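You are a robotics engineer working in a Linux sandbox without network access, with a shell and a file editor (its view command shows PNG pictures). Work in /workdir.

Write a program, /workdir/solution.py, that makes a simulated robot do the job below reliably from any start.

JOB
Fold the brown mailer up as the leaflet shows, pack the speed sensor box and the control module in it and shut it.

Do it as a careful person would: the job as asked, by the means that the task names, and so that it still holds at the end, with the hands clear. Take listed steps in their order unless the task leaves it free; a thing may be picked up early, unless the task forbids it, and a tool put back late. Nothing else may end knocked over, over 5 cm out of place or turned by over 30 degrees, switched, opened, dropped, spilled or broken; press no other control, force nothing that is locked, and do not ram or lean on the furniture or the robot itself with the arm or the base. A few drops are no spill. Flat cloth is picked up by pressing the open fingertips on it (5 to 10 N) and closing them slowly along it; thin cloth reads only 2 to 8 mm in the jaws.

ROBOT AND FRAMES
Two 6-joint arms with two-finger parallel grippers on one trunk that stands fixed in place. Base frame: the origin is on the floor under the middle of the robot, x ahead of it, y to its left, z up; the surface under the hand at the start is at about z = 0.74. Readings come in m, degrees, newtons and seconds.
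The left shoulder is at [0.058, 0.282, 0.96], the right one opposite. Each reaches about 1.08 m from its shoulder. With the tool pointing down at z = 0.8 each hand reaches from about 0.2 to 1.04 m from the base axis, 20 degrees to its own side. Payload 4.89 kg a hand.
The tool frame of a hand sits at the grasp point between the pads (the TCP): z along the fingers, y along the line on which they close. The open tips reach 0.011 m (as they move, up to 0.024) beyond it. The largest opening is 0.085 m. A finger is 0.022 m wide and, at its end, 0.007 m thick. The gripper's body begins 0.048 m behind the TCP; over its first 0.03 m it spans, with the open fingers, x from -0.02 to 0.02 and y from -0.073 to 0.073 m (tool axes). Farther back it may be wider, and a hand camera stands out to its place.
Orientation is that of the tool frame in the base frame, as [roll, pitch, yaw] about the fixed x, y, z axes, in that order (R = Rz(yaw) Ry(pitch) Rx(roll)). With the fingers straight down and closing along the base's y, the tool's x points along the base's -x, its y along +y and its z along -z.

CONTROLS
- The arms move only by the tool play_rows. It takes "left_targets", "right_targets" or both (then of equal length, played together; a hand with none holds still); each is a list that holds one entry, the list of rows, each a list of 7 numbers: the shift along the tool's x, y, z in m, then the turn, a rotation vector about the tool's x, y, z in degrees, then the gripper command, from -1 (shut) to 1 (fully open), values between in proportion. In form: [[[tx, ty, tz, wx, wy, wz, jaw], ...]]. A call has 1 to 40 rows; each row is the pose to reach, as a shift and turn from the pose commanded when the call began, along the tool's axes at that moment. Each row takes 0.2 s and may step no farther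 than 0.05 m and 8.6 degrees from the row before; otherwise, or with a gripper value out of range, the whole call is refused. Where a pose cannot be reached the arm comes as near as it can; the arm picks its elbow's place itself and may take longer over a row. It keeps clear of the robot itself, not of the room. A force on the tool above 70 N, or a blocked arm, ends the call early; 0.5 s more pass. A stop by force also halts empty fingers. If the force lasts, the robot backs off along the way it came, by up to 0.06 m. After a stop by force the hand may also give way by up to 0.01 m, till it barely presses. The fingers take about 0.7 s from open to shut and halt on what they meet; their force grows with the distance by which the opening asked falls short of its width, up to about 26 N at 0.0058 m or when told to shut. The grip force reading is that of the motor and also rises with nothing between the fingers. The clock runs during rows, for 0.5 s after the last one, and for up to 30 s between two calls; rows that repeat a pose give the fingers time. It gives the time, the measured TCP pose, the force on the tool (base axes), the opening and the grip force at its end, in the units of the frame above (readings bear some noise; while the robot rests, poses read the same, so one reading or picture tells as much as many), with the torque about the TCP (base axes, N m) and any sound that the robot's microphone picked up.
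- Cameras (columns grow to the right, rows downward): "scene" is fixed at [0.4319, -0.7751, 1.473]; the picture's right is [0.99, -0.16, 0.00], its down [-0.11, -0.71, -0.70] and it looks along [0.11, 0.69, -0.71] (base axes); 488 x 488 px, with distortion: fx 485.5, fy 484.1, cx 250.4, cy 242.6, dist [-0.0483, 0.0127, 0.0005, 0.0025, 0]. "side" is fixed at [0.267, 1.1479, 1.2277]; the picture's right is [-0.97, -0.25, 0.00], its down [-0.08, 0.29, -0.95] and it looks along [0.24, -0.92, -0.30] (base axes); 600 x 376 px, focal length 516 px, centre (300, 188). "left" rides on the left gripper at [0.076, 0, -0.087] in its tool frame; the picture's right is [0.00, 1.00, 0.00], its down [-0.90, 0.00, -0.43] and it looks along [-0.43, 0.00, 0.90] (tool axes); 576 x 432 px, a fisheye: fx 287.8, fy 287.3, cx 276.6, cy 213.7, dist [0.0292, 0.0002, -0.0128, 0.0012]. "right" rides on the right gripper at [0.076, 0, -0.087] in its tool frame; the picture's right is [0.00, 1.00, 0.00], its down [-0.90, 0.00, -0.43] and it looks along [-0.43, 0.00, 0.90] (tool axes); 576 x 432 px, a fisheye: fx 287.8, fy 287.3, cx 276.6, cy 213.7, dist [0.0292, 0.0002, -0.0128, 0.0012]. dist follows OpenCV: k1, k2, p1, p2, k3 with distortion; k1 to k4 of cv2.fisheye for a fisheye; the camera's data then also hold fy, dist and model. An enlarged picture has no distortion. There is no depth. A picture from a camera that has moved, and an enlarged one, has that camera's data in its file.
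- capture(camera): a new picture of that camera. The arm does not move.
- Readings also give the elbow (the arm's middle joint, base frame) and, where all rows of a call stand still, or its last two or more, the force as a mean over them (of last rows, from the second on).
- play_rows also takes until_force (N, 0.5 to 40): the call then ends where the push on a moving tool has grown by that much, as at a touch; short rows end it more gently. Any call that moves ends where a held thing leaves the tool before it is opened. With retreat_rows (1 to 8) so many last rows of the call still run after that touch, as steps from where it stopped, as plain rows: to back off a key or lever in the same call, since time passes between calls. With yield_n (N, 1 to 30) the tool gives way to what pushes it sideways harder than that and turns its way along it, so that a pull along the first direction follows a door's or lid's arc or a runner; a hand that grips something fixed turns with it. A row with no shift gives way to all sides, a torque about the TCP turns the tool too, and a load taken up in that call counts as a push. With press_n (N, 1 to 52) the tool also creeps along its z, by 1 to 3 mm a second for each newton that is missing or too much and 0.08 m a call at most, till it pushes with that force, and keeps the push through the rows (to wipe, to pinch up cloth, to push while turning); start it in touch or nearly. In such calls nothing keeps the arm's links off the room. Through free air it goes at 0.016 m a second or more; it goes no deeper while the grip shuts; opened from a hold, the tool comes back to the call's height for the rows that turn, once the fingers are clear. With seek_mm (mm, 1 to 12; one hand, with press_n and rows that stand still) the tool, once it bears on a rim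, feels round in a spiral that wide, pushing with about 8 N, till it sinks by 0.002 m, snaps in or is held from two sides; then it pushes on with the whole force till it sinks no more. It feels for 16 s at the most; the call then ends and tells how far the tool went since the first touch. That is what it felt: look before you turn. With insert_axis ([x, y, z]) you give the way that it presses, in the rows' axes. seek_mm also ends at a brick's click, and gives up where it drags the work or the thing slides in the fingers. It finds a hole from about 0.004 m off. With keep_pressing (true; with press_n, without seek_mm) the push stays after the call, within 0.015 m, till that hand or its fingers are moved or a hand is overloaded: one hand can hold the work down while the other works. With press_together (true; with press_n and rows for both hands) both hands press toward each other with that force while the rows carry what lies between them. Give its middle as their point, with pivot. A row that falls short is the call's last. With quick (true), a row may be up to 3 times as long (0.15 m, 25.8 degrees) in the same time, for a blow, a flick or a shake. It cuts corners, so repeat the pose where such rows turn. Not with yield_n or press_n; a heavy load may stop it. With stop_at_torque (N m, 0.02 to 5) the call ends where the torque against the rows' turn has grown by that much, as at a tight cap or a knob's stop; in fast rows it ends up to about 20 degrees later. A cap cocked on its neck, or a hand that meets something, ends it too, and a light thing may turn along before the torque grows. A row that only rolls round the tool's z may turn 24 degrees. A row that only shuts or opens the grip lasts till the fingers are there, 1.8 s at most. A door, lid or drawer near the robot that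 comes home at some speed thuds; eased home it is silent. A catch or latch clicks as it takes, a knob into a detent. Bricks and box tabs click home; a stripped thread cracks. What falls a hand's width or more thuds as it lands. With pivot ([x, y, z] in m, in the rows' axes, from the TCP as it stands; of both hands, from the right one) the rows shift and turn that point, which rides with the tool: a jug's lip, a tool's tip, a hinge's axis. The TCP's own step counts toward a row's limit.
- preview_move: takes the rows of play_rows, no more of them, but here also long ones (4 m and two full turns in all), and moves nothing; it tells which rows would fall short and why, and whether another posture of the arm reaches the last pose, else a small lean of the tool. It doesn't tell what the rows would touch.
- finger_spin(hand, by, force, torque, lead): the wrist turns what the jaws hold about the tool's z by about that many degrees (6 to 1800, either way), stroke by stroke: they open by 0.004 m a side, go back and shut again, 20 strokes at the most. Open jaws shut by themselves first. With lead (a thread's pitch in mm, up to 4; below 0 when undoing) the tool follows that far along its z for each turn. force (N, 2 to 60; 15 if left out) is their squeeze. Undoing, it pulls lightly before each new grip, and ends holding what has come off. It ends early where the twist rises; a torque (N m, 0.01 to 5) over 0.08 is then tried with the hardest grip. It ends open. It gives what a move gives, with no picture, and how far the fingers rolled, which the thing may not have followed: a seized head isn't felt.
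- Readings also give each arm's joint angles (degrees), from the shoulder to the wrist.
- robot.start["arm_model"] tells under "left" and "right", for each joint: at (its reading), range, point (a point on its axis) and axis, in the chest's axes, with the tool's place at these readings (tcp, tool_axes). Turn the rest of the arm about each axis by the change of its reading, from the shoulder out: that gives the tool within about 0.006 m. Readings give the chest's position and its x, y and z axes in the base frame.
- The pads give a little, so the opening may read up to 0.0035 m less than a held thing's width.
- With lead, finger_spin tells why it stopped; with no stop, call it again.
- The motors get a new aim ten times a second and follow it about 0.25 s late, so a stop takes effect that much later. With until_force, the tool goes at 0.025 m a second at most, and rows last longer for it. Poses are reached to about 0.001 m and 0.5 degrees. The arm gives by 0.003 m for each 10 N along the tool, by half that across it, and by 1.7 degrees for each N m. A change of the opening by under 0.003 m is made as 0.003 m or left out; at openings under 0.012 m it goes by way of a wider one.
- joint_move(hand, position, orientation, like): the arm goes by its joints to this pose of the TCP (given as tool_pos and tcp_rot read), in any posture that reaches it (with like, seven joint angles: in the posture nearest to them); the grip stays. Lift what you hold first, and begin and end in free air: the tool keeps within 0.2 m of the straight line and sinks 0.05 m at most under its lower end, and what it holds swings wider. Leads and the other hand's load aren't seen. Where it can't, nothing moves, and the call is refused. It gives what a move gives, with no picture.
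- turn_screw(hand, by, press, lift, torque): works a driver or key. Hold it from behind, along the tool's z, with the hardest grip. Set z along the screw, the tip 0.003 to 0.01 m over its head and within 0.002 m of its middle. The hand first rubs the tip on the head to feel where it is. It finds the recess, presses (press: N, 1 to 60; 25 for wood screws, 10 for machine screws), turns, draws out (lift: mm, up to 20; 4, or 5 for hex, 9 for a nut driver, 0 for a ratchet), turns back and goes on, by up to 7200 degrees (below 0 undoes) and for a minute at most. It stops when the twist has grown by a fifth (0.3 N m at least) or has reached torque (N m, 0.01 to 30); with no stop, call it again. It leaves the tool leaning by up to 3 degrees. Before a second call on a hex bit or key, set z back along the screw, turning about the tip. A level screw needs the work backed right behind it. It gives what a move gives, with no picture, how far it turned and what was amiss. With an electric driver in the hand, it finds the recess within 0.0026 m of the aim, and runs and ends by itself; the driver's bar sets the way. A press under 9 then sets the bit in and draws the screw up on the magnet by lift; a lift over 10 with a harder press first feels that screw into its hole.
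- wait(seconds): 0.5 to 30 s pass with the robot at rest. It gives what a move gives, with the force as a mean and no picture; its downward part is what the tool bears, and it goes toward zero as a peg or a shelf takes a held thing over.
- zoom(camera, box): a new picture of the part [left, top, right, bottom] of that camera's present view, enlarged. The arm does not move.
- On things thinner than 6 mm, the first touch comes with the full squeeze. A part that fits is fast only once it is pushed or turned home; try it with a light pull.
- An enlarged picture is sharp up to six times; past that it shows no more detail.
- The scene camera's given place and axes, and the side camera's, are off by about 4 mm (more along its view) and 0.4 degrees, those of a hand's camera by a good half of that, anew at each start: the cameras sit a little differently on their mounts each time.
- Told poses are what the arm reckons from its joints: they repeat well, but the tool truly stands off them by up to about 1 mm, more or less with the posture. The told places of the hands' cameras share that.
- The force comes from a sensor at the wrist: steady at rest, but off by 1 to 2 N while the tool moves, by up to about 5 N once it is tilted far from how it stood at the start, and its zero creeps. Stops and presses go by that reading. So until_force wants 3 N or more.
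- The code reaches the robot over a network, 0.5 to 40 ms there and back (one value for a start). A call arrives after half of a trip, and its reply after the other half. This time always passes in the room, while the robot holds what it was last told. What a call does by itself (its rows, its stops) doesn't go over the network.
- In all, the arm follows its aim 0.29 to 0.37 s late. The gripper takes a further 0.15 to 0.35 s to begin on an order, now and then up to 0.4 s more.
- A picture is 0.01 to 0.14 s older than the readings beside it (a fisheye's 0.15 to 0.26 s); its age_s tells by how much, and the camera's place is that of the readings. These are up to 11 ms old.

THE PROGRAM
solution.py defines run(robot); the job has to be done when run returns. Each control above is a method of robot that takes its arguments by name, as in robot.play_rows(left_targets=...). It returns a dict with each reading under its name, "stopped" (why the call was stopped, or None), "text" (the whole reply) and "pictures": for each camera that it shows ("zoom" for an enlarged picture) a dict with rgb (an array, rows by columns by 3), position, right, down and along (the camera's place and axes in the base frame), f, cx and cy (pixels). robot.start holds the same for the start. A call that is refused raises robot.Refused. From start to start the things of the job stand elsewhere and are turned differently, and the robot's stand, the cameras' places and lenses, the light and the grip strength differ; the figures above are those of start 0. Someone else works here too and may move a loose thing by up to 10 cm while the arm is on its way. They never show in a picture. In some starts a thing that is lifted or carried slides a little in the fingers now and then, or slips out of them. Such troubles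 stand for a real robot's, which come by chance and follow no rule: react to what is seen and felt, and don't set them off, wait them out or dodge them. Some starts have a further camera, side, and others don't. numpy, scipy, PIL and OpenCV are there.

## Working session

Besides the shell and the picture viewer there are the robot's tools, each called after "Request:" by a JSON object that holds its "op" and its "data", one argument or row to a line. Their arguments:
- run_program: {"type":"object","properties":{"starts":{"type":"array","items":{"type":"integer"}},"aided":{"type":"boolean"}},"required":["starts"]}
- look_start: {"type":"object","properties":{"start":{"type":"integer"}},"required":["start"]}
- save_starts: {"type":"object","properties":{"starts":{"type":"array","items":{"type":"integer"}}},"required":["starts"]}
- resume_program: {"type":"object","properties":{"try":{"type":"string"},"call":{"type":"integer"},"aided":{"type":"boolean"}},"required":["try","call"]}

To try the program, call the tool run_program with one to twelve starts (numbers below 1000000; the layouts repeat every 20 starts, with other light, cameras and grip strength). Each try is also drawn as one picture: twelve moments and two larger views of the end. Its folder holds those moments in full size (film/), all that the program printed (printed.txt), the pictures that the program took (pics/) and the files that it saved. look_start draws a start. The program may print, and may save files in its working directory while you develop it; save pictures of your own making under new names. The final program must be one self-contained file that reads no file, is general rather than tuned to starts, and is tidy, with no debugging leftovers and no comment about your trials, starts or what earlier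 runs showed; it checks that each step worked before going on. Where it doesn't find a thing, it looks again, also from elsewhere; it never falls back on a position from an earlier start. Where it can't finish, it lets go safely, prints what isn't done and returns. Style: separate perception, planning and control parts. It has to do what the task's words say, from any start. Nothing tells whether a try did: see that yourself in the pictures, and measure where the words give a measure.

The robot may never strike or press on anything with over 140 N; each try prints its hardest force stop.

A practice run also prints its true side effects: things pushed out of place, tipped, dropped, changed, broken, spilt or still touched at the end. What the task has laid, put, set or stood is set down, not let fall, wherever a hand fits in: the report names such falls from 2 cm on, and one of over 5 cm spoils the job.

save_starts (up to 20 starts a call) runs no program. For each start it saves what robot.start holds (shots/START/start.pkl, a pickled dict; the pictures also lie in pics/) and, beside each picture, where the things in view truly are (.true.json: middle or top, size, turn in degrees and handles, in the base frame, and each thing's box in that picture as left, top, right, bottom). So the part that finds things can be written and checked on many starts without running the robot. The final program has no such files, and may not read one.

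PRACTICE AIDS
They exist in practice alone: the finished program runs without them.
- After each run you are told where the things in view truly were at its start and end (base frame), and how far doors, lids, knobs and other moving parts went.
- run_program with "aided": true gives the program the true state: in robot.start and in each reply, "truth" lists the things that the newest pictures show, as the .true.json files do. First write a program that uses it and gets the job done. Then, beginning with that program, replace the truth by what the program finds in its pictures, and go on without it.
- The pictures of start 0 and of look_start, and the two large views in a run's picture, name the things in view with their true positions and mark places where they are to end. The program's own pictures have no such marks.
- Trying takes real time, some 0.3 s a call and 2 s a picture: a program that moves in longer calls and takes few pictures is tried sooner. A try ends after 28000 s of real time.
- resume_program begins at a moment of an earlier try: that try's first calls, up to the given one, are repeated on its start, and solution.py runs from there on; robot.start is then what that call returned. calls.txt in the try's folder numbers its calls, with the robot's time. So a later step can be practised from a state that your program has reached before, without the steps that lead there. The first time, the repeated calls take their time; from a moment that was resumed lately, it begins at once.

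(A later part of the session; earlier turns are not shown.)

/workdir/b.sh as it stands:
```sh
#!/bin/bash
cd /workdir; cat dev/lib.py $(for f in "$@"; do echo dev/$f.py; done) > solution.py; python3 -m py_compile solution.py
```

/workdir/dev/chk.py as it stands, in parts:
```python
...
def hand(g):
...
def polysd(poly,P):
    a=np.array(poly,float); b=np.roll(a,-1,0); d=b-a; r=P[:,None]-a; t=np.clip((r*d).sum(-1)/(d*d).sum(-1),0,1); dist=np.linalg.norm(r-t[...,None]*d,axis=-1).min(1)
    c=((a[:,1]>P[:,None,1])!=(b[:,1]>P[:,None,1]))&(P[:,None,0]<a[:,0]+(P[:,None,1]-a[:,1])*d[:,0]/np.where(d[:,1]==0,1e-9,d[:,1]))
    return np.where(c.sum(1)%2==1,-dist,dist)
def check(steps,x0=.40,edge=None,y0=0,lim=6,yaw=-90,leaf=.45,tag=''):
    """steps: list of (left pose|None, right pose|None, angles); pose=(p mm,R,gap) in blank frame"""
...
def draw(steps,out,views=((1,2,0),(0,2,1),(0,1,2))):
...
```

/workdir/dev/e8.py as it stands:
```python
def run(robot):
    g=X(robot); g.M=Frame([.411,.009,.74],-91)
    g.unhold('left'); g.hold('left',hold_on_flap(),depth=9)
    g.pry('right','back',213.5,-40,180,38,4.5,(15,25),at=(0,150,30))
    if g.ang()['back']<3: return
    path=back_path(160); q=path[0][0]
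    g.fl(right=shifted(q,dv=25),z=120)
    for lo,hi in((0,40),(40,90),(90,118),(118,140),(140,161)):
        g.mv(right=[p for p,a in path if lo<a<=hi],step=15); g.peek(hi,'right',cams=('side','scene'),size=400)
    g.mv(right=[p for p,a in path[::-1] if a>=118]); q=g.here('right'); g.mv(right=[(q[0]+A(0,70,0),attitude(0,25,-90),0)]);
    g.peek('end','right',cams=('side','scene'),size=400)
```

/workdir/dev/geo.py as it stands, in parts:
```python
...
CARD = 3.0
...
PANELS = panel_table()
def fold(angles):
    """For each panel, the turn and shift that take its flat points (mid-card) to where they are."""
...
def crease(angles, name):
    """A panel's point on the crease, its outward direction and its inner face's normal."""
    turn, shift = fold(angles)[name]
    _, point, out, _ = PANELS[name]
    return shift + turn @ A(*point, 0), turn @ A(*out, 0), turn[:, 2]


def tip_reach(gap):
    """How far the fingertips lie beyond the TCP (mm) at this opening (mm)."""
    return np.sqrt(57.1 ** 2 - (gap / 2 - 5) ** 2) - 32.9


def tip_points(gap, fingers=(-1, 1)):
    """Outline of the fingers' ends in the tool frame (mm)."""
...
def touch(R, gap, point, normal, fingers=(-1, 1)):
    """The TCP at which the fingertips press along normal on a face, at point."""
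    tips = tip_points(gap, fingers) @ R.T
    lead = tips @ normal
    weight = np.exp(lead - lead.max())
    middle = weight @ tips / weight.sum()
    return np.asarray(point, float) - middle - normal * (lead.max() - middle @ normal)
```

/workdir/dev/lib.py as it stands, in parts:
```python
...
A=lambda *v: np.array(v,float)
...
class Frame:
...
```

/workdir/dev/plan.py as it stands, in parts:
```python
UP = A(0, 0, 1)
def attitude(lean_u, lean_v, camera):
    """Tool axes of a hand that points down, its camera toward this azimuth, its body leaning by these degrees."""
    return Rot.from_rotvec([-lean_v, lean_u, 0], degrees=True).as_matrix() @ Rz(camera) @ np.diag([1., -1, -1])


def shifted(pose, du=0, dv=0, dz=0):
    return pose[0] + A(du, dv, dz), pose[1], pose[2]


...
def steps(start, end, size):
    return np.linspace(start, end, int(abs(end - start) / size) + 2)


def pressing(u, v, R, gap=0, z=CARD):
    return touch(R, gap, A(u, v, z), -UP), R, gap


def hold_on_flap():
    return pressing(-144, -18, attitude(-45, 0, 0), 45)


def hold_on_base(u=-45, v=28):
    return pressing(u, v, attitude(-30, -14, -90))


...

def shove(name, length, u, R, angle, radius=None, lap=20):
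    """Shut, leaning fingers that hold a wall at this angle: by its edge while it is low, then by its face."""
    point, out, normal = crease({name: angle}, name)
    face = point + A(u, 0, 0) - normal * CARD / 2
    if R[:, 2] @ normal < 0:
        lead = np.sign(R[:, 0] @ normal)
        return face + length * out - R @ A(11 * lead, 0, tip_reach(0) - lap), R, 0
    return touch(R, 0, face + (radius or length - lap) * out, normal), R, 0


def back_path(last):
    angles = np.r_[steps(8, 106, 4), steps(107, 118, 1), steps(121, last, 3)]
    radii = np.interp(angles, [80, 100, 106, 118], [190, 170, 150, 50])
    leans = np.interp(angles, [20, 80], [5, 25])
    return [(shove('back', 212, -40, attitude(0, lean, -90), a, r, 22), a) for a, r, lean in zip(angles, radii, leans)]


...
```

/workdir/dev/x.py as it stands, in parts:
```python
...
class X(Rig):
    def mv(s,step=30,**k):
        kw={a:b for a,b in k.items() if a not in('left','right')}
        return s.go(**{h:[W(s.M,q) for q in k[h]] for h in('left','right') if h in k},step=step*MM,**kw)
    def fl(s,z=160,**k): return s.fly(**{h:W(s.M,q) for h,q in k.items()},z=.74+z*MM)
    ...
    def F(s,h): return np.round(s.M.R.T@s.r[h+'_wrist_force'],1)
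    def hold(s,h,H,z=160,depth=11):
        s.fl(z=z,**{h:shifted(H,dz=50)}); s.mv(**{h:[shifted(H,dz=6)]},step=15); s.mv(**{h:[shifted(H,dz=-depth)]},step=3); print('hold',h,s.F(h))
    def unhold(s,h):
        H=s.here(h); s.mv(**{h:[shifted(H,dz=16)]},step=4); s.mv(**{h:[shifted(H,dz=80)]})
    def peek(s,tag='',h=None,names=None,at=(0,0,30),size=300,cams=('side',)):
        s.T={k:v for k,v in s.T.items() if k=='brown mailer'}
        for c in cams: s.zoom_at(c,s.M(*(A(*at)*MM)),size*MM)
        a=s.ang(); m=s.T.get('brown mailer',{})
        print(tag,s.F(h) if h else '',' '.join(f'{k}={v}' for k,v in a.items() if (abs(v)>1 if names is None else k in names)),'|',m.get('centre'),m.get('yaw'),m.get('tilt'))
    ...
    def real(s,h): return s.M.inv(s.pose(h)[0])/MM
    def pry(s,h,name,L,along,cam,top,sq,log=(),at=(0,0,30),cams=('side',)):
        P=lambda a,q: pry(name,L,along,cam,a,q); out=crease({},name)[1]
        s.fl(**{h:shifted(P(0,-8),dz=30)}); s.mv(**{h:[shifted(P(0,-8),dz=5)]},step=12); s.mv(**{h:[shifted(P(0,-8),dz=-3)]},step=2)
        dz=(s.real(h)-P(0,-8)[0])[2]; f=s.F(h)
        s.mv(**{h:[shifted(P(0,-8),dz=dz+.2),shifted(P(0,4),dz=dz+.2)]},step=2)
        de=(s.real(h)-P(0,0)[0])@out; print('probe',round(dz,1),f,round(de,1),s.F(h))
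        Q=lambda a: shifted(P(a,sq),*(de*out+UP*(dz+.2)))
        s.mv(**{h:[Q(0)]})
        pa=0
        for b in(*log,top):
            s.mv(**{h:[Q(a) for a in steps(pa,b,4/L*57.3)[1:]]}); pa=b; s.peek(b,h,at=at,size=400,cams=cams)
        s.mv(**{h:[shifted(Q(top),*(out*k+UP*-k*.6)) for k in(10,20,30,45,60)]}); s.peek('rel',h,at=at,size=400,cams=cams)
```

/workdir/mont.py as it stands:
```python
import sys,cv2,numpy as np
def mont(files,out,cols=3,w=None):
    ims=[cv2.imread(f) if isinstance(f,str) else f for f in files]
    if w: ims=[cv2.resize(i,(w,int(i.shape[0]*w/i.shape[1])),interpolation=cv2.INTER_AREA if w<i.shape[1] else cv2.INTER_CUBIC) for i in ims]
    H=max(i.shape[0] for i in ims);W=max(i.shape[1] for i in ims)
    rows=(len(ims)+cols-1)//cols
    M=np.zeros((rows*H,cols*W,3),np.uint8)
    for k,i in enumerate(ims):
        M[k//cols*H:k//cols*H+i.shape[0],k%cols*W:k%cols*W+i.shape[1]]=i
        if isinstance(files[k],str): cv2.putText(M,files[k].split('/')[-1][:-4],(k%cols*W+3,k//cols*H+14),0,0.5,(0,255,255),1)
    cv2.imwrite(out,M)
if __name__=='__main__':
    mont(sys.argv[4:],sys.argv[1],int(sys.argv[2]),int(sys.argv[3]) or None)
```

Request:
{"op": "resume_program", "data": {
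  "try": "018_start0",
  "call": 10,
  "aided": true
}}

```text
start 0: the program ran to its end; ended at 69 s after 39 calls; force stops 0; side effects: wj mailer flap is still touched; wj mailer left side is still touched; picture: runs/019_start0/film.png
truly, at the start (base frame, m): brown mailer middle [0.51, 0.011, 0.741], turned -92.0 degrees; speed sensor box middle [0.476, 0.281, 0.749], turned -130.0 degrees; brown mailer inside top [0.514, 0.01, 0.743], turned -92.0 degrees; control module middle [0.516, -0.385, 0.749], turned 117.0 degrees; brown mailer left inner wall middle [0.517, 0.195, 0.741], turned to -0.0 degrees (shut 90.0, open 0.0); brown mailer left wall top middle [0.516, 0.162, 0.741], turned to -0.0 degrees (shut 90.0, open 0.0); brown mailer left back ear middle [0.594, 0.115, 0.741], turned to 0.0 degrees (shut 90.0, open 0.0); brown mailer left outer wall middle [0.515, 0.129, 0.741], turned to -0.0 degrees (shut 90.0, open 0.0); brown mailer left lid wing middle [0.675, 0.103, 0.741], turned to 0.0 degrees (shut 90.0, open 0.0); brown mailer left front ear middle [0.434, 0.121, 0.741], turned to -0.0 degrees (shut 90.0, open 0.0); brown mailer right inner wall middle [0.502, -0.174, 0.741], turned to -0.0 degrees (shut 90.0, open 0.0); brown mailer back wall middle [0.591, 0.007, 0.741], turned to -0.0 degrees (shut 90.0, open 0.0); brown mailer lid middle [0.671, 0.004, 0.741], turned to -0.0 degrees (shut 90.0, open 0.0); brown mailer right wall top middle [0.504, -0.141, 0.741], turned to -0.0 degrees (shut 90.0, open 0.0); brown mailer tuck flap middle [0.747, 0.001, 0.741], turned to -0.0 degrees (shut 90.0, open 0.0); brown mailer right back ear middle [0.585, -0.1, 0.741], turned to 0.0 degrees (shut 90.0, open 0.0)
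truly, at the end (base frame, m): brown mailer middle [0.411, 0.009, 0.742], turned -91.0 degrees; speed sensor box middle [0.476, 0.281, 0.749], turned -130.0 degrees; brown mailer inside top [0.415, 0.009, 0.743], turned -91.0 degrees; control module middle [0.516, -0.385, 0.749], turned 117.0 degrees; brown mailer left wall top middle [0.415, 0.161, 0.741], turned to 1.1 degrees (shut 90.0, open 0.0); brown mailer left inner wall middle [0.415, 0.193, 0.742], turned to 0.0 degrees (shut 90.0, open 0.0); brown mailer left outer wall middle [0.414, 0.128, 0.741], turned to -0.1 degrees (shut 90.0, open 0.0); brown mailer tuck flap middle [0.648, 0.003, 0.742], turned to 0.0 degrees (shut 90.0, open 0.0); brown mailer left front ear middle [0.333, 0.118, 0.742], turned to 0.0 degrees (shut 90.0, open 0.0); brown mailer left back ear middle [0.493, 0.114, 0.742], turned to 0.1 degrees (shut 90.0, open 0.0); brown mailer lid middle [0.572, 0.005, 0.742], turned to -0.0 degrees (shut 90.0, open 0.0); brown mailer left lid wing middle [0.575, 0.104, 0.742], turned to 0.0 degrees (shut 90.0, open 0.0); brown mailer front wall middle [0.33, 0.011, 0.742], turned to 0.0 degrees (shut 90.0, open 0.0); brown mailer right lid wing middle [0.57, -0.094, 0.742], turned to 0.0 degrees (shut 90.0, open 0.0); brown mailer back wall middle [0.492, 0.007, 0.742], turned to -0.0 degrees (shut 90.0, open 0.0); brown mailer right back ear middle [0.488, -0.1, 0.742], turned to 0.0 degrees (shut 90.0, open 0.0)
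truly, parts that move: brown mailer left inner wall turns from 90 (shut) to 0 (open) degrees: -0 at the start, -0 to -0 on the way, 0 at the end; brown mailer left wall top turns from 90 (shut) to 0 (open) degrees: -0 at the start, -0 to 1.1 on the way, 1.1 at the end; brown mailer left back ear turns from 90 (shut) to 0 (open) degrees: 0 at the start, 0 to 0.1 on the way, 0.1 at the end; brown mailer left outer wall turns from 90 (shut) to 0 (open) degrees: -0 at the start, -0.1 to -0 on the way, -0.1 at the end; brown mailer left lid wing turns from 90 (shut) to 0 (open) degrees: 0 at the start, 0 to 0 on the way, 0 at the end; brown mailer left front ear turns from 90 (shut) to 0 (open) degrees: -0 at the start, -0 to -0 on the way, 0 at the end; brown mailer right inner wall turns from 90 (shut) to 0 (open) degrees: -0 at the start, -0 to -0 on the way, 0 at the end; brown mailer back wall turns from 90 (shut) to 0 (open) degrees: -0 at the start, -0 to -0 on the way, -0 at the end
start [-0.2  7.7  6.1] [-0.3 -0.3  0.3] [-0.1  7.6  6.1] [ 0.1 -0.5  0.2] 0.0
3 [0.  7.8 3. ] [-0.1 -0.2  0.4] [0.  7.8 3.1] [-0.3 -0.4  0.6] 0.0
1 [0.8 8.2 0.9] [-0.2 -0.7  0.8] [0.7 8.2 1.1] [ 0.  -0.3  0.8] 0.0
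0 [1.  8.1 0.1] [ 0.3 -0.1  0.4] [0.9 7.9 0.1] [0.2 0.2 0.7] 0.0
-1 [ 0.1  8.4 -0.2] [-0.   0.7  3.5] [ 0.1  8.4 -0.2] [-0.1  0.3  4. ] 0.0
-2 [ 0.1  8.4 -0.2] [0.1 0.4 5.7] [ 0.1  8.4 -0.2] [0.3 0.2 5.9] 0.0
-3 [ 0.1  8.4 -0.2] [ 0.4 -0.4  7.6] [ 0.1  8.4 -0.2] [ 0.7 -0.6  8.1] 0.0
-4 [ 0.1  8.4 -0.2] [ 0.9 -1.2  9.5] [ 0.1  8.4 -0.2] [ 1.1 -1.3  9.8] 0.0
-2 [ 0.1  8.4 -0.2] [0.2 0.1 5.9] [ 0.1  8.4 -0.2] [0.3 0.  5.6] 0.0
-1 [ 0.1  8.4 -0.2] [-0.6  0.9  3.8] [ 0.1  8.4 -0.2] [0.1 1.  3.8] 0.0
0 [ 0.2  8.1 -0.2] [-0.2  0.7  2.1] [ 0.2  8.1 -0.2] [0.1 0.5 2.4] 0.0
1 [0.6 8.7 0. ] [ 0.4 -0.2  0.7] [0.5 8.8 0.3] [ 0.4 -0.3  0.6] 0.0
2 [0.8 8.4 0.7] [ 0.3 -0.5  0.6] [0.8 8.4 0.7] [ 0.  -0.2  0.3] 0.0
-1 [ 0.3  8.8 -0.2] [ 0.6 -0.7  3.3] [ 0.3  8.8 -0.2] [ 0.3 -0.3  3.6] 0.0
-2 [-0.1  3.  -0.3] [-0.1  1.9  4. ] [-0.1  2.9 -0.3] [0.1 1.8 3.3] 0.0
0 [ 0.3  1.4 -0.2] [-0.7  1.9  3.1] [ 0.3  1.4 -0.2] [-0.5  1.8  3.4] 0.0
2 [ 0.2 -0.9 -0.2] [0.6 2.  3.7] [ 0.2 -1.  -0.2] [0.3 2.3 3.4] 0.0
4 [-0.  -1.4 -0.2] [0.3 5.4 2.9] [-0.  -1.5 -0.2] [0.1 5.4 3.4] 0.0
5 [ 0.2 -1.8 -0.1] [0.1 8.9 2.8] [ 0.2 -1.9 -0.1] [0.1 8.7 2.3] 0.0
```

```bash
cd /workdir; python3 - <<'EOF'
s=open('dev/x.py').read()
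s=s.replace("[shifted(P(0,-8),dz=dz+.2),shifted(P(0,4),dz=dz+.2)]","[shifted(P(0,-8),dz=dz-2.5),shifted(P(0,5),dz=dz-2.5)]")
s=s.replace("Q=lambda a: shifted(P(a,sq),*(de*out+UP*(dz+.2)))","Q=lambda a: shifted(P(a,sq),*(de*out+UP*(dz-2.5*max(0,1-a/10))))")
open('dev/x.py','w').write(s)
EOF
sed -i 's/38,4.5,(15,25)/38,5,(15,25)/' dev/e8.py; ./b.sh geo plan x e8
```

```text
(no output)
```

Request:
{"op": "resume_program", "data": {
  "try": "013_start0",
  "call": 3,
  "aided": true
}}

```text
start 0: the program ran to its end; ended at 39 s after 22 calls; force stops 0; side effects: wj mailer left side is still touched; picture: runs/020_start0/film.png
truly, at the start (base frame, m): brown mailer middle [0.51, 0.011, 0.741], turned -92.0 degrees; speed sensor box middle [0.476, 0.281, 0.749], turned -130.0 degrees; brown mailer inside top [0.514, 0.01, 0.743], turned -92.0 degrees; control module middle [0.516, -0.385, 0.749], turned 117.0 degrees; brown mailer left inner wall middle [0.517, 0.195, 0.741], turned to -0.0 degrees (shut 90.0, open 0.0); brown mailer left wall top middle [0.516, 0.162, 0.741], turned to -0.0 degrees (shut 90.0, open 0.0); brown mailer left back ear middle [0.594, 0.115, 0.741], turned to 0.0 degrees (shut 90.0, open 0.0); brown mailer left outer wall middle [0.515, 0.129, 0.741], turned to -0.0 degrees (shut 90.0, open 0.0); brown mailer left lid wing middle [0.675, 0.103, 0.741], turned to 0.0 degrees (shut 90.0, open 0.0); brown mailer left front ear middle [0.434, 0.121, 0.741], turned to -0.0 degrees (shut 90.0, open 0.0); brown mailer right inner wall middle [0.502, -0.174, 0.741], turned to -0.0 degrees (shut 90.0, open 0.0); brown mailer back wall middle [0.591, 0.007, 0.741], turned to -0.0 degrees (shut 90.0, open 0.0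); brown mailer lid middle [0.671, 0.004, 0.741], turned to -0.0 degrees (shut 90.0, open 0.0); brown mailer right wall top middle [0.504, -0.141, 0.741], turned to -0.0 degrees (shut 90.0, open 0.0); brown mailer tuck flap middle [0.747, 0.001, 0.741], turned to -0.0 degrees (shut 90.0, open 0.0); brown mailer right back ear middle [0.585, -0.1, 0.741], turned to 0.0 degrees (shut 90.0, open 0.0)
truly, at the end (base frame, m): brown mailer middle [0.41, 0.009, 0.742], turned -92.0 degrees; speed sensor box middle [0.476, 0.281, 0.749], turned -130.0 degrees; brown mailer inside top [0.414, 0.009, 0.743], turned -92.0 degrees; control module middle [0.516, -0.385, 0.749], turned 117.0 degrees; brown mailer left wall top middle [0.415, 0.161, 0.742], turned to 1.8 degrees (shut 90.0, open 0.0); brown mailer left outer wall middle [0.413, 0.127, 0.741], turned to -0.1 degrees (shut 90.0, open 0.0); brown mailer left inner wall middle [0.416, 0.193, 0.742], turned to 0.0 degrees (shut 90.0, open 0.0); brown mailer left front ear middle [0.333, 0.119, 0.742], turned to 0.2 degrees (shut 90.0, open 0.0); brown mailer left back ear middle [0.493, 0.114, 0.742], turned to 0.1 degrees (shut 90.0, open 0.0); brown mailer tuck flap middle [0.647, 0.001, 0.75], turned to 0.2 degrees (shut 90.0, open 0.0); brown mailer front wall middle [0.329, 0.011, 0.742], turned to 0.0 degrees (shut 90.0, open 0.0); brown mailer lid middle [0.571, 0.004, 0.745], turned to 3.9 degrees (shut 90.0, open 0.0); brown mailer left lid wing middle [0.574, 0.103, 0.745], turned to -0.0 degrees (shut 90.0, open 0.0); brown mailer back wall middle [0.491, 0.006, 0.742], turned to -0.1 degrees (shut 90.0, open 0.0); brown mailer right lid wing middle [0.568, -0.095, 0.745], turned to 0.0 degrees (shut 90.0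, open 0.0); brown mailer right front ear middle [0.326, -0.096, 0.742], turned to 0.0 degrees (shut 90.0, open 0.0)
truly, parts that move: brown mailer left inner wall turns from 90 (shut) to 0 (open) degrees: -0 at the start, -0 to -0 on the way, 0 at the end; brown mailer left wall top turns from 90 (shut) to 0 (open) degrees: -0 at the start, -0 to 1.8 on the way, 1.8 at the end; brown mailer left back ear turns from 90 (shut) to 0 (open) degrees: 0 at the start, 0 to 0.1 on the way, 0.1 at the end; brown mailer left outer wall turns from 90 (shut) to 0 (open) degrees: -0 at the start, -0.1 to -0 on the way, -0.1 at the end; brown mailer left lid wing turns from 90 (shut) to 0 (open) degrees: 0 at the start, 0 to 0 on the way, -0 at the end; brown mailer left front ear turns from 90 (shut) to 0 (open) degrees: -0 at the start, -0 to 0.2 on the way, 0.2 at the end; brown mailer right inner wall turns from 90 (shut) to 0 (open) degrees: -0 at the start, -0 to -0 on the way, 0 at the end; brown mailer back wall turns from 90 (shut) to 0 (open) degrees: -0 at the start, -0.1 to 11.3 on the way, -0.1 at the end
hold left [-0.1 -5.9 43.9]
probe -0.1 [ 0.3 -1.3  3.6] -2.4 [-0.3  9.7  3. ]
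15 [3.  9.1 1.1] back=5.6 Lwalltop=1.1 lid=11.0 tuckflap=6.1 | [0.41, 0.009, 0.742] -92.0 0
25 [1.8 5.8 1.2] back=11.3 Lwalltop=1.1 lid=16.4 tuckflap=7.1 | [0.41, 0.009, 0.742] -92.0 0
38 [-0.3 -0.2 -0.9] Lwalltop=1.8 lid=3.9 | [0.41, 0.009, 0.742] -92.0 0
rel [-0.1 -0.6  0. ] Lwalltop=1.8 lid=3.9 | [0.41, 0.009, 0.742] -92.0 0
```

```bash
cd /workdir; python3 mont.py v/a.png 4 380 $(ls runs/020_start0/pics/*zoom*.png | tail -12)
```

```text
(no output)
```

```bash
cd /workdir; python3 - <<'EOF'
s=open('dev/plan.py').read()
i=s.index('def pry('); j=s.index('def shove(')
s=s[:i]+'''def pry(name, length, along, camera, angle):
    """Shut, upright fingers whose end bears on the free edge of a flap that is raised to this angle."""
    point, out, normal = crease({name: angle}, name)
    flat = crease({}, name)[1]
    corner = point + along * np.abs(flat[[1, 0, 2]]) + length * out - normal * CARD / 2
    return corner + 7 * flat + UP * tip_reach(0), attitude(0, 0, camera), 0


'''+s[j:]
open('dev/plan.py','w').write(s)
s=open('dev/x.py').read()
s=s[:s.index('    def pry(')]+'''    def pry(s,h,name,L,along,cam,top,sq,log=(),at=(0,0,30),cams=('side',)):
        P=lambda a,q: pry(name,L-q,along,cam,a); out=crease({},name)[1]
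        s.fl(**{h:shifted(P(0,-8),dz=30)}); s.mv(**{h:[shifted(P(0,-8),dz=5)]},step=12); s.mv(**{h:[shifted(P(0,-8),dz=-3)]},step=2)
        dz=(s.real(h)-P(0,-8)[0])[2]; f=s.F(h)
        s.mv(**{h:[shifted(P(0,-8),dz=dz-2.5),shifted(P(0,4),dz=dz-2.5)]},step=2)
        de=(s.real(h)-P(0,0)[0])@out; print('probe',round(dz,1),f,round(de,1),s.F(h))
        Q=lambda a: shifted(P(a,sq),*(de*out+UP*(dz-2.5*max(0,1-a/5))))
        s.mv(**{h:[Q(0)]}); print(s.F(h))
        pa=0
        for b in(*log,top):
            s.mv(**{h:[Q(a) for a in steps(pa,b,5)[1:]]}); pa=b; s.peek(b,h,at=at,size=400,cams=cams)
        s.mv(**{h:[shifted(Q(top),*(out*k+UP*k*.3)) for k in(5,10,20,30)]}); s.peek('rel',h,at=at,size=400,cams=cams)
'''
open('dev/x.py','w').write(s)
EOF
cat >> dev/plan.py <<'EOF'


def hold_on_lid():
    return pressing(0, 135, attitude(-15, -25, -90))


def hold_on_outer():
    return pressing(105, -27, attitude(-25, 0, -90))
EOF
cat > dev/t1.py <<'EOF'
from chk import *
exec(open('/workdir/dev/plan.py').read())
for x0 in(.345,.545):
    check([(hold_on_lid(),pry('tuck',50,15,180,a),{'tuck':a}) for a in range(0,65,10)],x0,tag='tuck')
    check([(hold_on_outer(),pry('Rtop',60,-27,-90,a),{'Rtop':a}) for a in range(0,75,10)],x0,tag='side')
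EOF
cd dev; python3 t1.py | sed 's/ [lr].\(pad\|fback\)[+-]|[A-Za-z]*:-\?[0-9]@[0-9]*//g'
```

```text
tuck x0 0.345
side x0 0.345 l.coupler-|r.coupler+:-15@7
tuck x0 0.545
side x0 0.545 l.coupler-|r.coupler+:-15@7
```

```bash
cd /workdir; sed -i 's/pressing(105, -27, attitude(-25, 0, -90))/pressing(105, -27, attitude(-38, 0, -90))/' dev/plan.py
cat > dev/e8.py <<'EOF'
def run(robot):
    g=X(robot); g.M=Frame([.411,.009,.74],-91)
    g.unhold('left'); g.hold('left',hold_on_lid(),depth=10)
    g.pry('right','tuck',53.7,0,180,55,5,(20,35),at=(0,150,30),cams=('side','scene'))
    g.unhold('left'); g.fl(right=(A(230,0,150),attitude(0,0,-90),0)); g.hold('left',hold_on_outer(),depth=10)
    g.pry('right','Rtop',64.7,-27,-90,65,5,(20,40),at=(150,0,30),cams=('scene',))
    g.unhold('left'); g.fl(left=(A(-200,0,200),attitude(0,0,-90),0));g.peek('',cams=('scene',),at=(150,0,30))
EOF
./b.sh geo plan x e8
```

```text
(no output)
```

Request:
{"op": "resume_program", "data": {
  "try": "013_start0",
  "call": 3,
  "aided": true
}}

```text
start 0: the program ran to its end; ended at 63 s after 58 calls; force stops 0; side effects: none; picture: runs/021_start0/film.png
truly, at the start (base frame, m): brown mailer middle [0.51, 0.011, 0.741], turned -92.0 degrees; speed sensor box middle [0.476, 0.281, 0.749], turned -130.0 degrees; brown mailer inside top [0.514, 0.01, 0.743], turned -92.0 degrees; control module middle [0.516, -0.385, 0.749], turned 117.0 degrees; brown mailer left inner wall middle [0.517, 0.195, 0.741], turned to -0.0 degrees (shut 90.0, open 0.0); brown mailer left wall top middle [0.516, 0.162, 0.741], turned to -0.0 degrees (shut 90.0, open 0.0); brown mailer left back ear middle [0.594, 0.115, 0.741], turned to 0.0 degrees (shut 90.0, open 0.0); brown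 mailer left outer wall middle [0.515, 0.129, 0.741], turned to -0.0 degrees (shut 90.0, open 0.0); brown mailer left lid wing middle [0.675, 0.103, 0.741], turned to 0.0 degrees (shut 90.0, open 0.0); brown mailer left front ear middle [0.434, 0.121, 0.741], turned to -0.0 degrees (shut 90.0, open 0.0); brown mailer right inner wall middle [0.502, -0.174, 0.741], turned to -0.0 degrees (shut 90.0, open 0.0); brown mailer back wall middle [0.591, 0.007, 0.741], turned to -0.0 degrees (shut 90.0, open 0.0); brown mailer lid middle [0.671, 0.004, 0.741], turned to -0.0 degrees (shut 90.0, open 0.0); brown mailer right wall top middle [0.504, -0.141, 0.741], turned to -0.0 degrees (shut 90.0, open 0.0); brown mailer tuck flap middle [0.747, 0.001, 0.741], turned to -0.0 degrees (shut 90.0, open 0.0); brown mailer right back ear middle [0.585, -0.1, 0.741], turned to 0.0 degrees (shut 90.0, open 0.0)
truly, at the end (base frame, m): brown mailer middle [0.411, 0.009, 0.742], turned -92.0 degrees; speed sensor box middle [0.476, 0.281, 0.749], turned -130.0 degrees; brown mailer inside top [0.415, 0.009, 0.743], turned -92.0 degrees; control module middle [0.516, -0.385, 0.749], turned 117.0 degrees; brown mailer right inner wall middle [0.406, -0.172, 0.754], turned to 24.6 degrees (shut 90.0, open 0.0); brown mailer right wall top middle [0.406, -0.142, 0.742], turned to 0.0 degrees (shut 90.0, open 0.0); brown mailer right outer wall middle [0.407, -0.109, 0.742], turned to -0.0 degrees (shut 90.0, open 0.0); brown mailer right front ear middle [0.328, -0.096, 0.742], turned to 0.0 degrees (shut 90.0, open 0.0); brown mailer right back ear middle [0.488, -0.1, 0.742], turned to 0.1 degrees (shut 90.0, open 0.0); brown mailer left inner wall middle [0.416, 0.194, 0.742],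 turned to 0.0 degrees (shut 90.0, open 0.0); brown mailer left wall top middle [0.415, 0.161, 0.742], turned to -0.0 degrees (shut 90.0, open 0.0); brown mailer left outer wall middle [0.414, 0.128, 0.742], turned to 0.0 degrees (shut 90.0, open 0.0); brown mailer left front ear middle [0.334, 0.119, 0.742], turned to 0.0 degrees (shut 90.0, open 0.0); brown mailer left back ear middle [0.494, 0.115, 0.742], turned to 0.1 degrees (shut 90.0, open 0.0); brown mailer right lid wing middle [0.57, -0.094, 0.742], turned to 0.1 degrees (shut 90.0, open 0.0); brown mailer front wall middle [0.33, 0.012, 0.742], turned to 0.0 degrees (shut 90.0, open 0.0)
truly, parts that move: brown mailer left inner wall turns from 90 (shut) to 0 (open) degrees: -0 at the start, -0 to -0 on the way, 0 at the end; brown mailer left wall top turns from 90 (shut) to 0 (open) degrees: -0 at the start, -0 to -0 on the way, -0 at the end; brown mailer left back ear turns from 90 (shut) to 0 (open) degrees: 0 at the start, 0 to 0.1 on the way, 0.1 at the end; brown mailer left outer wall turns from 90 (shut) to 0 (open) degrees: -0 at the start, -0 to -0 on the way, 0 at the end; brown mailer left lid wing turns from 90 (shut) to 0 (open) degrees: 0 at the start, 0 to 0.1 on the way, 0.1 at the end; brown mailer left front ear turns from 90 (shut) to 0 (open) degrees: -0 at the start, -0 to -0 on the way, 0 at the end; brown mailer right inner wall turns from 90 (shut) to 0 (open) degrees: -0 at the start, -0.1 to 57.1 on the way, 24.6 at the end; brown mailer back wall turns from 90 (shut) to 0 (open) degrees: -0 at the start, -0 to -0 on the way, -0 at the end
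hold left [-4.5 -3.8 28. ]
probe -0.1 [ 0.2 -0.6  3.4] -1.7 [-1.8  5.1  2.3]
[-2.4 10.8  0.6]
20 [-2.7  8.9 -0.8] tuckflap=20.1 | [0.411, 0.009, 0.742] -92.0 0
35 [-1.2  8.   0.8] tuckflap=33.7 | [0.411, 0.009, 0.742] -92.0 0
55 [0.5 5.8 1.9] tuckflap=51.8 | [0.411, 0.009, 0.742] -92.0 0
rel [ 0.  -0.8  0.3] tuckflap=22.1 | [0.411, 0.009, 0.742] -92.0 0
hold left [-2.  -5.  23.7]
probe -0.2 [ 0.6 -0.5  6.6] -1.7 [ 9.9 -1.9  7.4]
[15.4 -0.2  8. ]
20 [11.2  0.6  2.3] Rinner=10.8 Rwalltop=9.6 | [0.411, 0.009, 0.742] -92.0 0
40 [8.7 0.4 5. ] Rinner=27.9 Rwalltop=14.1 | [0.411, 0.009, 0.742] -92.0 0
65 [3.2 1.  2.9] Rinner=57.1 Rwalltop=12.4 | [0.411, 0.009, 0.742] -92.0 0
rel [-0.4 -0.6 -0.1] Rinner=24.6 | [0.411, 0.009, 0.742] -92.0 0
  Rinner=24.6 | [0.411, 0.009, 0.742] -92.0 0
```

```bash
cd /workdir
cat >> dev/plan.py <<'EOF'


def ear_path(back):
    """The right hand's sweep of a right ear."""
    name, wall = ('Rbackear', 'back') if back else ('Rfrontear', 'front')
    path = []
    for a in steps(-50, 165, 8):
        if back:
            R = attitude(np.interp(a, [0, 90], [42, 48]), np.interp(a, [0, 120], [5, -12]), -90)
        else:
            R = attitude(20, np.interp(a, [0, 120], [-10, 5]), -90)
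        point, out, normal = crease({wall: 90, name: a}, name)
        pose = touch(R, 0, point + 35 * out - normal * CARD / 2, normal), R, 0
        low = (tip_points(0) @ R.T + pose[0])[:, 2].min()
        path.append((shifted(pose, dz=14 - low), a))
    return path


def side_angles(outer, roll):
    top = np.interp(roll, [45, 120, 180], [8, 30, 90])
    return {'Router': outer, 'Rtop': top, 'Rinner': roll - top}


def raise_side_path():
    """The back of the inner finger raises the side by its edge and rolls the inner wall over the ears."""
    path, gap = [], 40
    for outer, roll in [(0, 20), (0, 30)] + [(a, 42) for a in steps(0, 90, 5)] + [(90, r) for r in steps(48, 90, 6)]:
        angles = side_angles(outer, roll)
        R = attitude(np.interp(outer, [0, 30], [12, 18]), 0, -90)
        point, out, normal = crease(angles, 'Rinner')
        face = point - normal * CARD / 2
        inner = (1,) if R[0, 1] < 0 else (-1,)
        if R[:, 2] @ normal < 0:
            p = face + 60 * out - R @ A(0, inner[0] * (gap / 2 + 12.5), tip_reach(gap) - 19)
        else:
            p = touch(R, gap, face + 42 * out, normal, inner)
        p[2] += max(0, 2 - (tip_points(gap) @ R.T + p)[:, 2].min())
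        path.append(((p, R, gap), angles))
    return path
EOF
cat > dev/t1.py <<'EOF'
from chk import *
exec(open('/workdir/dev/plan.py').read())
B={'front':88,'back':88,'tuck':22,'Rinner':25,'Linner':25,'Rfrontear':-32,'Lfrontear':-32,'Rbackear':-32,'Lbackear':-32}
eb=lambda a:-np.interp(a,[118,160],[0,67])
for x0 in(.345,.545):
    check([(hold_on_flap(),p,{'back':a,'Rbackear':eb(a),'Lbackear':eb(a),'tuck':22,'Linner':25,'Rinner':25}) for p,a in back_path(162)[::3]],x0,tag='back')
    H=hold_on_base(-45,10)
    check([(H,p,{**B,'Rbackear':a}) for p,a in ear_path(1)],x0,tag='bear')
    check([(H,p,{**B,'Rbackear':85,'Rfrontear':a}) for p,a in ear_path(0)],x0,tag='fear')
    check([(H,p,{**B,'Rbackear':90,'Rfrontear':90,'Lbackear':85,'Lfrontear':85,**a}) for p,a in raise_side_path()],x0,tag='side')
P=raise_side_path()
for p,a in P[::3]: print(p[0].round(),a)
draw([(H,p,{**B,'Rbackear':90,'Rfrontear':90,**a}) for p,a in (P[0],P[8],P[-1])]+[(H,ear_path(1)[-1][0],{**B,'Rbackear':165})],'../v/a.png')
EOF
cd dev; python3 t1.py | sed 's/ [lr].\(pad\|fback\)[+-]|[A-Za-z]*:[0-9]@[0-9]*//g'
```

```text
back x0 0.345 r.coupler+|tuck:5@0 r.coupler-|tuck:1@0 r.knuckle+|tuck:3@0 r.knuckle-|tuck:3@0 r.link+|tuck:-0@0 r.link-|tuck:-0@0
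   joints left [ -8.  27. 159. 178.  46.  79.] [ -8.  27. 159. 178.  46.  79.]
bear x0 0.345 r.block|Rwing:-1@26 r.coupler+|Rwing:-0@6 r.coupler-|Rinner:3@16 r.fback-|Rbackear:-1@0 r.knuckle+|Rbackear:2@0 r.knuckle-|Rbackear:2@0 r.pad+|Rbackear:-1@4 r.pad-|Rbackear:-1@1
fear x0 0.345 r.block|Rwing:2@21 r.coupler+|Rfrontear:5@16 r.fback+|Rfrontear:-1@14 r.fback-|Rfrontear:-1@2 r.knuckle+|Rbackear:6@20 r.knuckle+|Rfrontear:3@1 r.knuckle-|Rbackear:4@22 r.knuckle-|Rfrontear:2@0 r.link+|Rfrontear:2@27 r.link-|Rbackear:5@23 r.link-|Rfrontear:3@27 r.pad+|Rfrontear:-1@7 r.pad-|Rfrontear:-1@0
   joints right [ 17.  14. 141. 161.  70.  19.] [ 29.  19. 160. 196.  78.  31.]
side x0 0.345 l.coupler+|Lbackear:-1@0 l.coupler+|Lfrontear:-1@0 l.knuckle+|Lbackear:-1@0 l.knuckle+|Lfrontear:-1@0 l.link+|Lbackear:4@0 l.link+|Lfrontear:3@0 r.block|tuck:4@30 r.fback+|Rinner:-1@13 r.pad+|Rinner:-0@19 r.pad-|Rinner:-0@29 r.pad-|Router:-1@29 r.pad-|Rtop:-1@29
back x0 0.545 r.coupler+|tuck:5@0 r.coupler-|tuck:1@0 r.knuckle+|tuck:3@0 r.knuckle-|tuck:3@0 r.link+|tuck:-0@0 r.link-|tuck:-0@0
bear x0 0.545 r.block|Rwing:-1@26 r.coupler+|Rwing:-0@6 r.coupler-|Rinner:3@16 r.fback-|Rbackear:-1@0 r.knuckle+|Rbackear:2@0 r.knuckle-|Rbackear:2@0 r.pad+|Rbackear:-1@4 r.pad-|Rbackear:-1@1
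fear x0 0.545 r.block|Rwing:2@21 r.coupler+|Rfrontear:5@16 r.fback+|Rfrontear:-1@14 r.fback-|Rfrontear:-1@2 r.knuckle+|Rbackear:6@20 r.knuckle+|Rfrontear:3@1 r.knuckle-|Rbackear:4@22 r.knuckle-|Rfrontear:2@0 r.link+|Rfrontear:2@27 r.link-|Rbackear:5@23 r.link-|Rfrontear:3@27 r.pad+|Rfrontear:-1@7 r.pad-|Rfrontear:-1@0
side x0 0.545 l.coupler+|Lbackear:-1@0 l.coupler+|Lfrontear:-1@0 l.knuckle+|Lbackear:-1@0 l.knuckle+|Lfrontear:-1@0 l.link+|Lbackear:4@0 l.link+|Lfrontear:3@0 r.block|tuck:4@30 r.fback+|Rinner:-1@13 r.pad+|Rinner:-0@19 r.pad-|Rinner:-0@29 r.pad-|Router:-1@29 r.pad-|Rtop:-1@29
[244.   0.  29.] {'Router': 0, 'Rtop': np.float64(8.0), 'Rinner': np.float64(12.0)}
[229.   0.  46.] {'Router': np.float64(4.7368421052631575), 'Rtop': np.float64(8.0), 'Rinner': np.float64(34.0)}
[214.   0.  70.] {'Router': np.float64(18.94736842105263), 'Rtop': np.float64(8.0), 'Rinner': np.float64(34.0)}
[191.   0.  82.] {'Router': np.float64(33.1578947368421), 'Rtop': np.float64(8.0), 'Rinner': np.float64(34.0)}
[169.   0.  99.] {'Router': np.float64(47.368421052631575), 'Rtop': np.float64(8.0), 'Rinner': np.float64(34.0)}
[144.  -0. 112.] {'Router': np.float64(61.57894736842105), 'Rtop': np.float64(8.0), 'Rinner': np.float64(34.0)}
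[118.  -0. 116.] {'Router': np.float64(75.78947368421052), 'Rtop': np.float64(8.0), 'Rinner': np.float64(34.0)}
[ 93.   0. 113.] {'Router': np.float64(90.0), 'Rtop': np.float64(8.0), 'Rinner': np.float64(34.0)}
[ 83.   0. 105.] {'Router': 90, 'Rtop': np.float64(11.96), 'Rinner': np.float64(46.54)}
[75.  0. 95.] {'Router': 90, 'Rtop': np.float64(16.58), 'Rinner': np.float64(57.67)}
[70.  0. 84.] {'Router': 90, 'Rtop': np.float64(21.2), 'Rinner': np.float64(68.8)}
```

View /workdir/v/a.png

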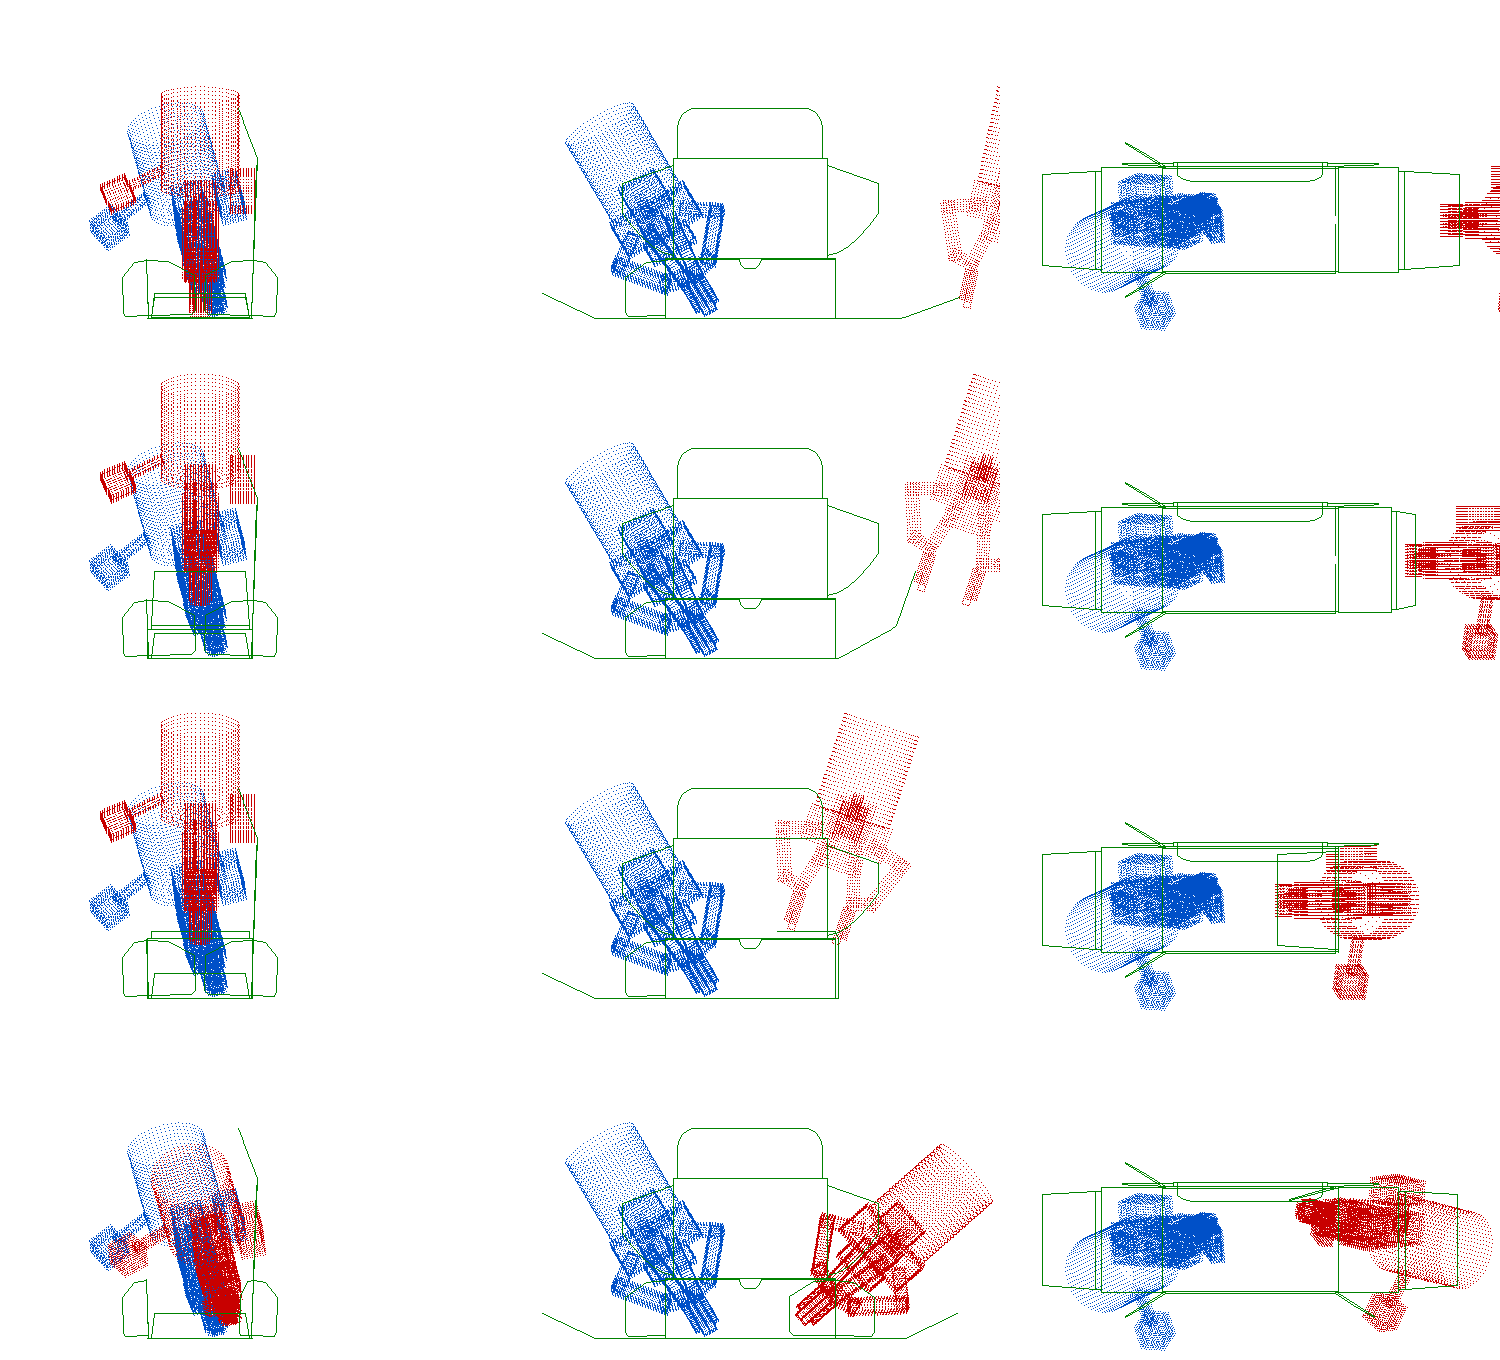

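```bash
cd /workdir; cat >> dev/chk.py <<'EOF'
def clear(pose,ang,skip=(),F=None,sub=5):
    """least clearance (mm) of a hand to panels and table; skip = set of (part prefix, panel)"""
    p,R,g=pose; pts,nm=hand(int(round(g))); pts=pts[::sub]; nm=nm[::sub]; X=pts@R.T+p; best=(99,'')
    tipmask=np.char.startswith(nm,'pad')|np.char.startswith(nm,'fback')
    z=X[~tipmask,2].min()
    if z<best[0]: best=(z,'table')
    for n,(T,t) in (F or fold(ang)).items():
        L=(X-t)@T; near=np.abs(L[:,2])<min(best[0],25)+2
        if n in skip: near&=~tipmask
        if near.any():
            sd=polysd(PANELS[n][3],L[near,:2]); dz=np.abs(L[near,2])-1.5
            d=np.where((sd<0)&(dz<0),sd,np.hypot(np.maximum(sd,0),np.maximum(dz,0))); k=d.argmin()
            if d[k]<best[0]: best=(d[k],nm[near][k]+'|'+n)
    return best
EOF
cat > dev/t2.py <<'EOF'
from chk import *
exec(open('/workdir/dev/plan.py').read())
B={'front':88,'back':88,'tuck':22,'Rinner':28,'Linner':25,'Rfrontear':-32,'Lfrontear':-32,'Rbackear':-32,'Lbackear':-32}
def ep(name,wall,a,R):
    point, out, normal = crease({wall: 90, name: a}, name)
    pose = touch(R, 0, point + 35 * out - normal * CARD / 2, normal), R, 0
    low = (tip_points(0) @ R.T + pose[0])[:, 2].min()
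    return shifted(pose, dz=15 - low)
for name,wall,extra,lus,lvs in(('Rbackear','back',{},(25,35,45,55),(-30,-20,-10,0,10,20)),('Rfrontear','front',{'Rbackear':85},(0,10,20,30),(-30,-20,-10,0,10))):
  for a in(-50,-15,15,45,90,130,160):
    ang={**B,**extra,name:a}; F=fold(ang); res=[]
    for lu in lus:
        for lv in lvs:
            for c in(-135,-90,-45,0):
                d=clear(ep(name,wall,a,attitude(lu,lv,c)),ang,(name,'base','Router',wall),F,9); res.append((round(d[0]),lu,lv,c))
    res.sort(reverse=True); print(name,a,res[:9])
EOF
cd dev; time python3 t2.py
```

```text
Rbackear -50 [(14, 55, 20, -45), (14, 55, 10, -45), (12, 55, 20, -135), (12, 45, 20, -45), (11, 55, 10, -135), (11, 55, 0, -135), (10, 45, 20, 0), (10, 45, 10, -135), (9, 55, 10, 0)]
Rbackear -15 [(14, 55, 20, -45), (14, 55, 10, -45), (14, 45, 20, -45), (14, 45, 20, -90), (14, 35, 20, -135), (13, 55, 20, -135), (13, 55, 10, -90), (13, 55, 0, -45), (13, 45, 20, -135)]
Rbackear 15 [(20, 45, 20, 0), (19, 35, 20, 0), (18, 35, 20, -135), (17, 55, 10, -45), (17, 45, 10, 0), (17, 25, 20, 0), (15, 55, 0, -45), (15, 35, 10, -135), (14, 55, 20, -45)]
Rbackear 45 [(25, 45, 20, 0), (23, 45, 10, 0), (20, 45, 0, 0), (19, 45, 10, -45), (18, 45, 0, -45), (18, 45, -10, 0), (17, 45, -20, 0), (16, 45, 20, -135), (16, 45, -10, -45)]
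Rbackear 90 [(20, 35, -20, -45), (19, 35, -20, -90), (18, 25, -30, -135), (17, 45, 0, 0), (17, 45, -20, 0), (17, 35, -30, -90), (17, 25, -30, -90), (16, 35, -10, -90), (16, 25, -20, -45)]
Rbackear 130 [(23, 35, -20, -90), (22, 35, -30, -90), (21, 25, -30, -90), (20, 25, -20, -90), (18, 35, -30, -135), (17, 45, -20, -90), (15, 45, -20, -135), (15, 25, -30, -135), (14, 45, -30, -90)]
Rbackear 160 [(20, 25, -30, -90), (17, 35, -30, -90), (16, 45, -30, -135), (12, 35, -30, -135), (10, 55, -10, -90), (9, 45, -20, -45), (9, 25, -20, -90), (8, 55, -20, -90), (8, 45, -20, -90)]
Rfrontear -50 [(15, 0, -30, -135), (14, 0, -30, 0), (14, 0, -30, -90), (13, 10, -30, 0), (13, 10, -30, -90), (13, 10, -30, -135), (13, 0, -30, -45), (12, 30, -30, 0), (12, 20, -30, 0)]
Rfrontear -15 [(17, 30, -30, -45), (17, 30, -30, -135), (17, 20, -30, -45), (17, 20, -30, -135), (17, 10, -30, -90), (16, 30, -30, -90), (16, 20, -30, -90), (16, 10, -30, -45), (16, 10, -30, -135)]
Rfrontear 15 [(22, 30, -30, -90), (21, 30, -30, 0), (20, 30, -30, -45), (20, 30, -30, -135), (19, 30, -20, -90), (19, 20, -30, -45), (19, 20, -30, -90), (18, 30, -20, 0), (18, 20, -30, 0)]
Rfrontear 45 [(21, 30, -30, 0), (21, 30, -30, -45), (19, 30, -20, 0), (19, 30, -20, -45), (19, 30, -30, -90), (18, 30, -10, -45), (17, 30, -10, 0), (17, 30, -20, -90), (16, 30, 0, -45)]
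Rfrontear 90 [(12, 30, 0, -45), (12, 30, -10, -135), (12, 30, -20, 0), (12, 30, -20, -135), (12, 30, -30, 0), (11, 30, -10, 0), (10, 30, 0, -135), (10, 30, -10, -45), (10, 30, -30, -135)]
Rfrontear 130 [(9, 30, 0, -135), (8, 30, 0, -90), (6, 20, 0, -90), (5, 30, -10, -135), (5, 20, 0, -135), (4, 10, 0, -90), (3, 30, 0, 0), (2, 30, -10, -90), (2, 0, 0, -90)]
Rfrontear 160 [(5, 30, 10, -90), (5, 20, 10, -90), (3, 30, 0, -90), (3, 20, 10, -45), (3, 10, 10, -135), (2, 30, 10, -135), (2, 20, 0, -90), (2, 10, 10, 0), (2, 10, 10, -90)]
real	0m2.710s
user	0m2.858s
sys	0m0.047s
```

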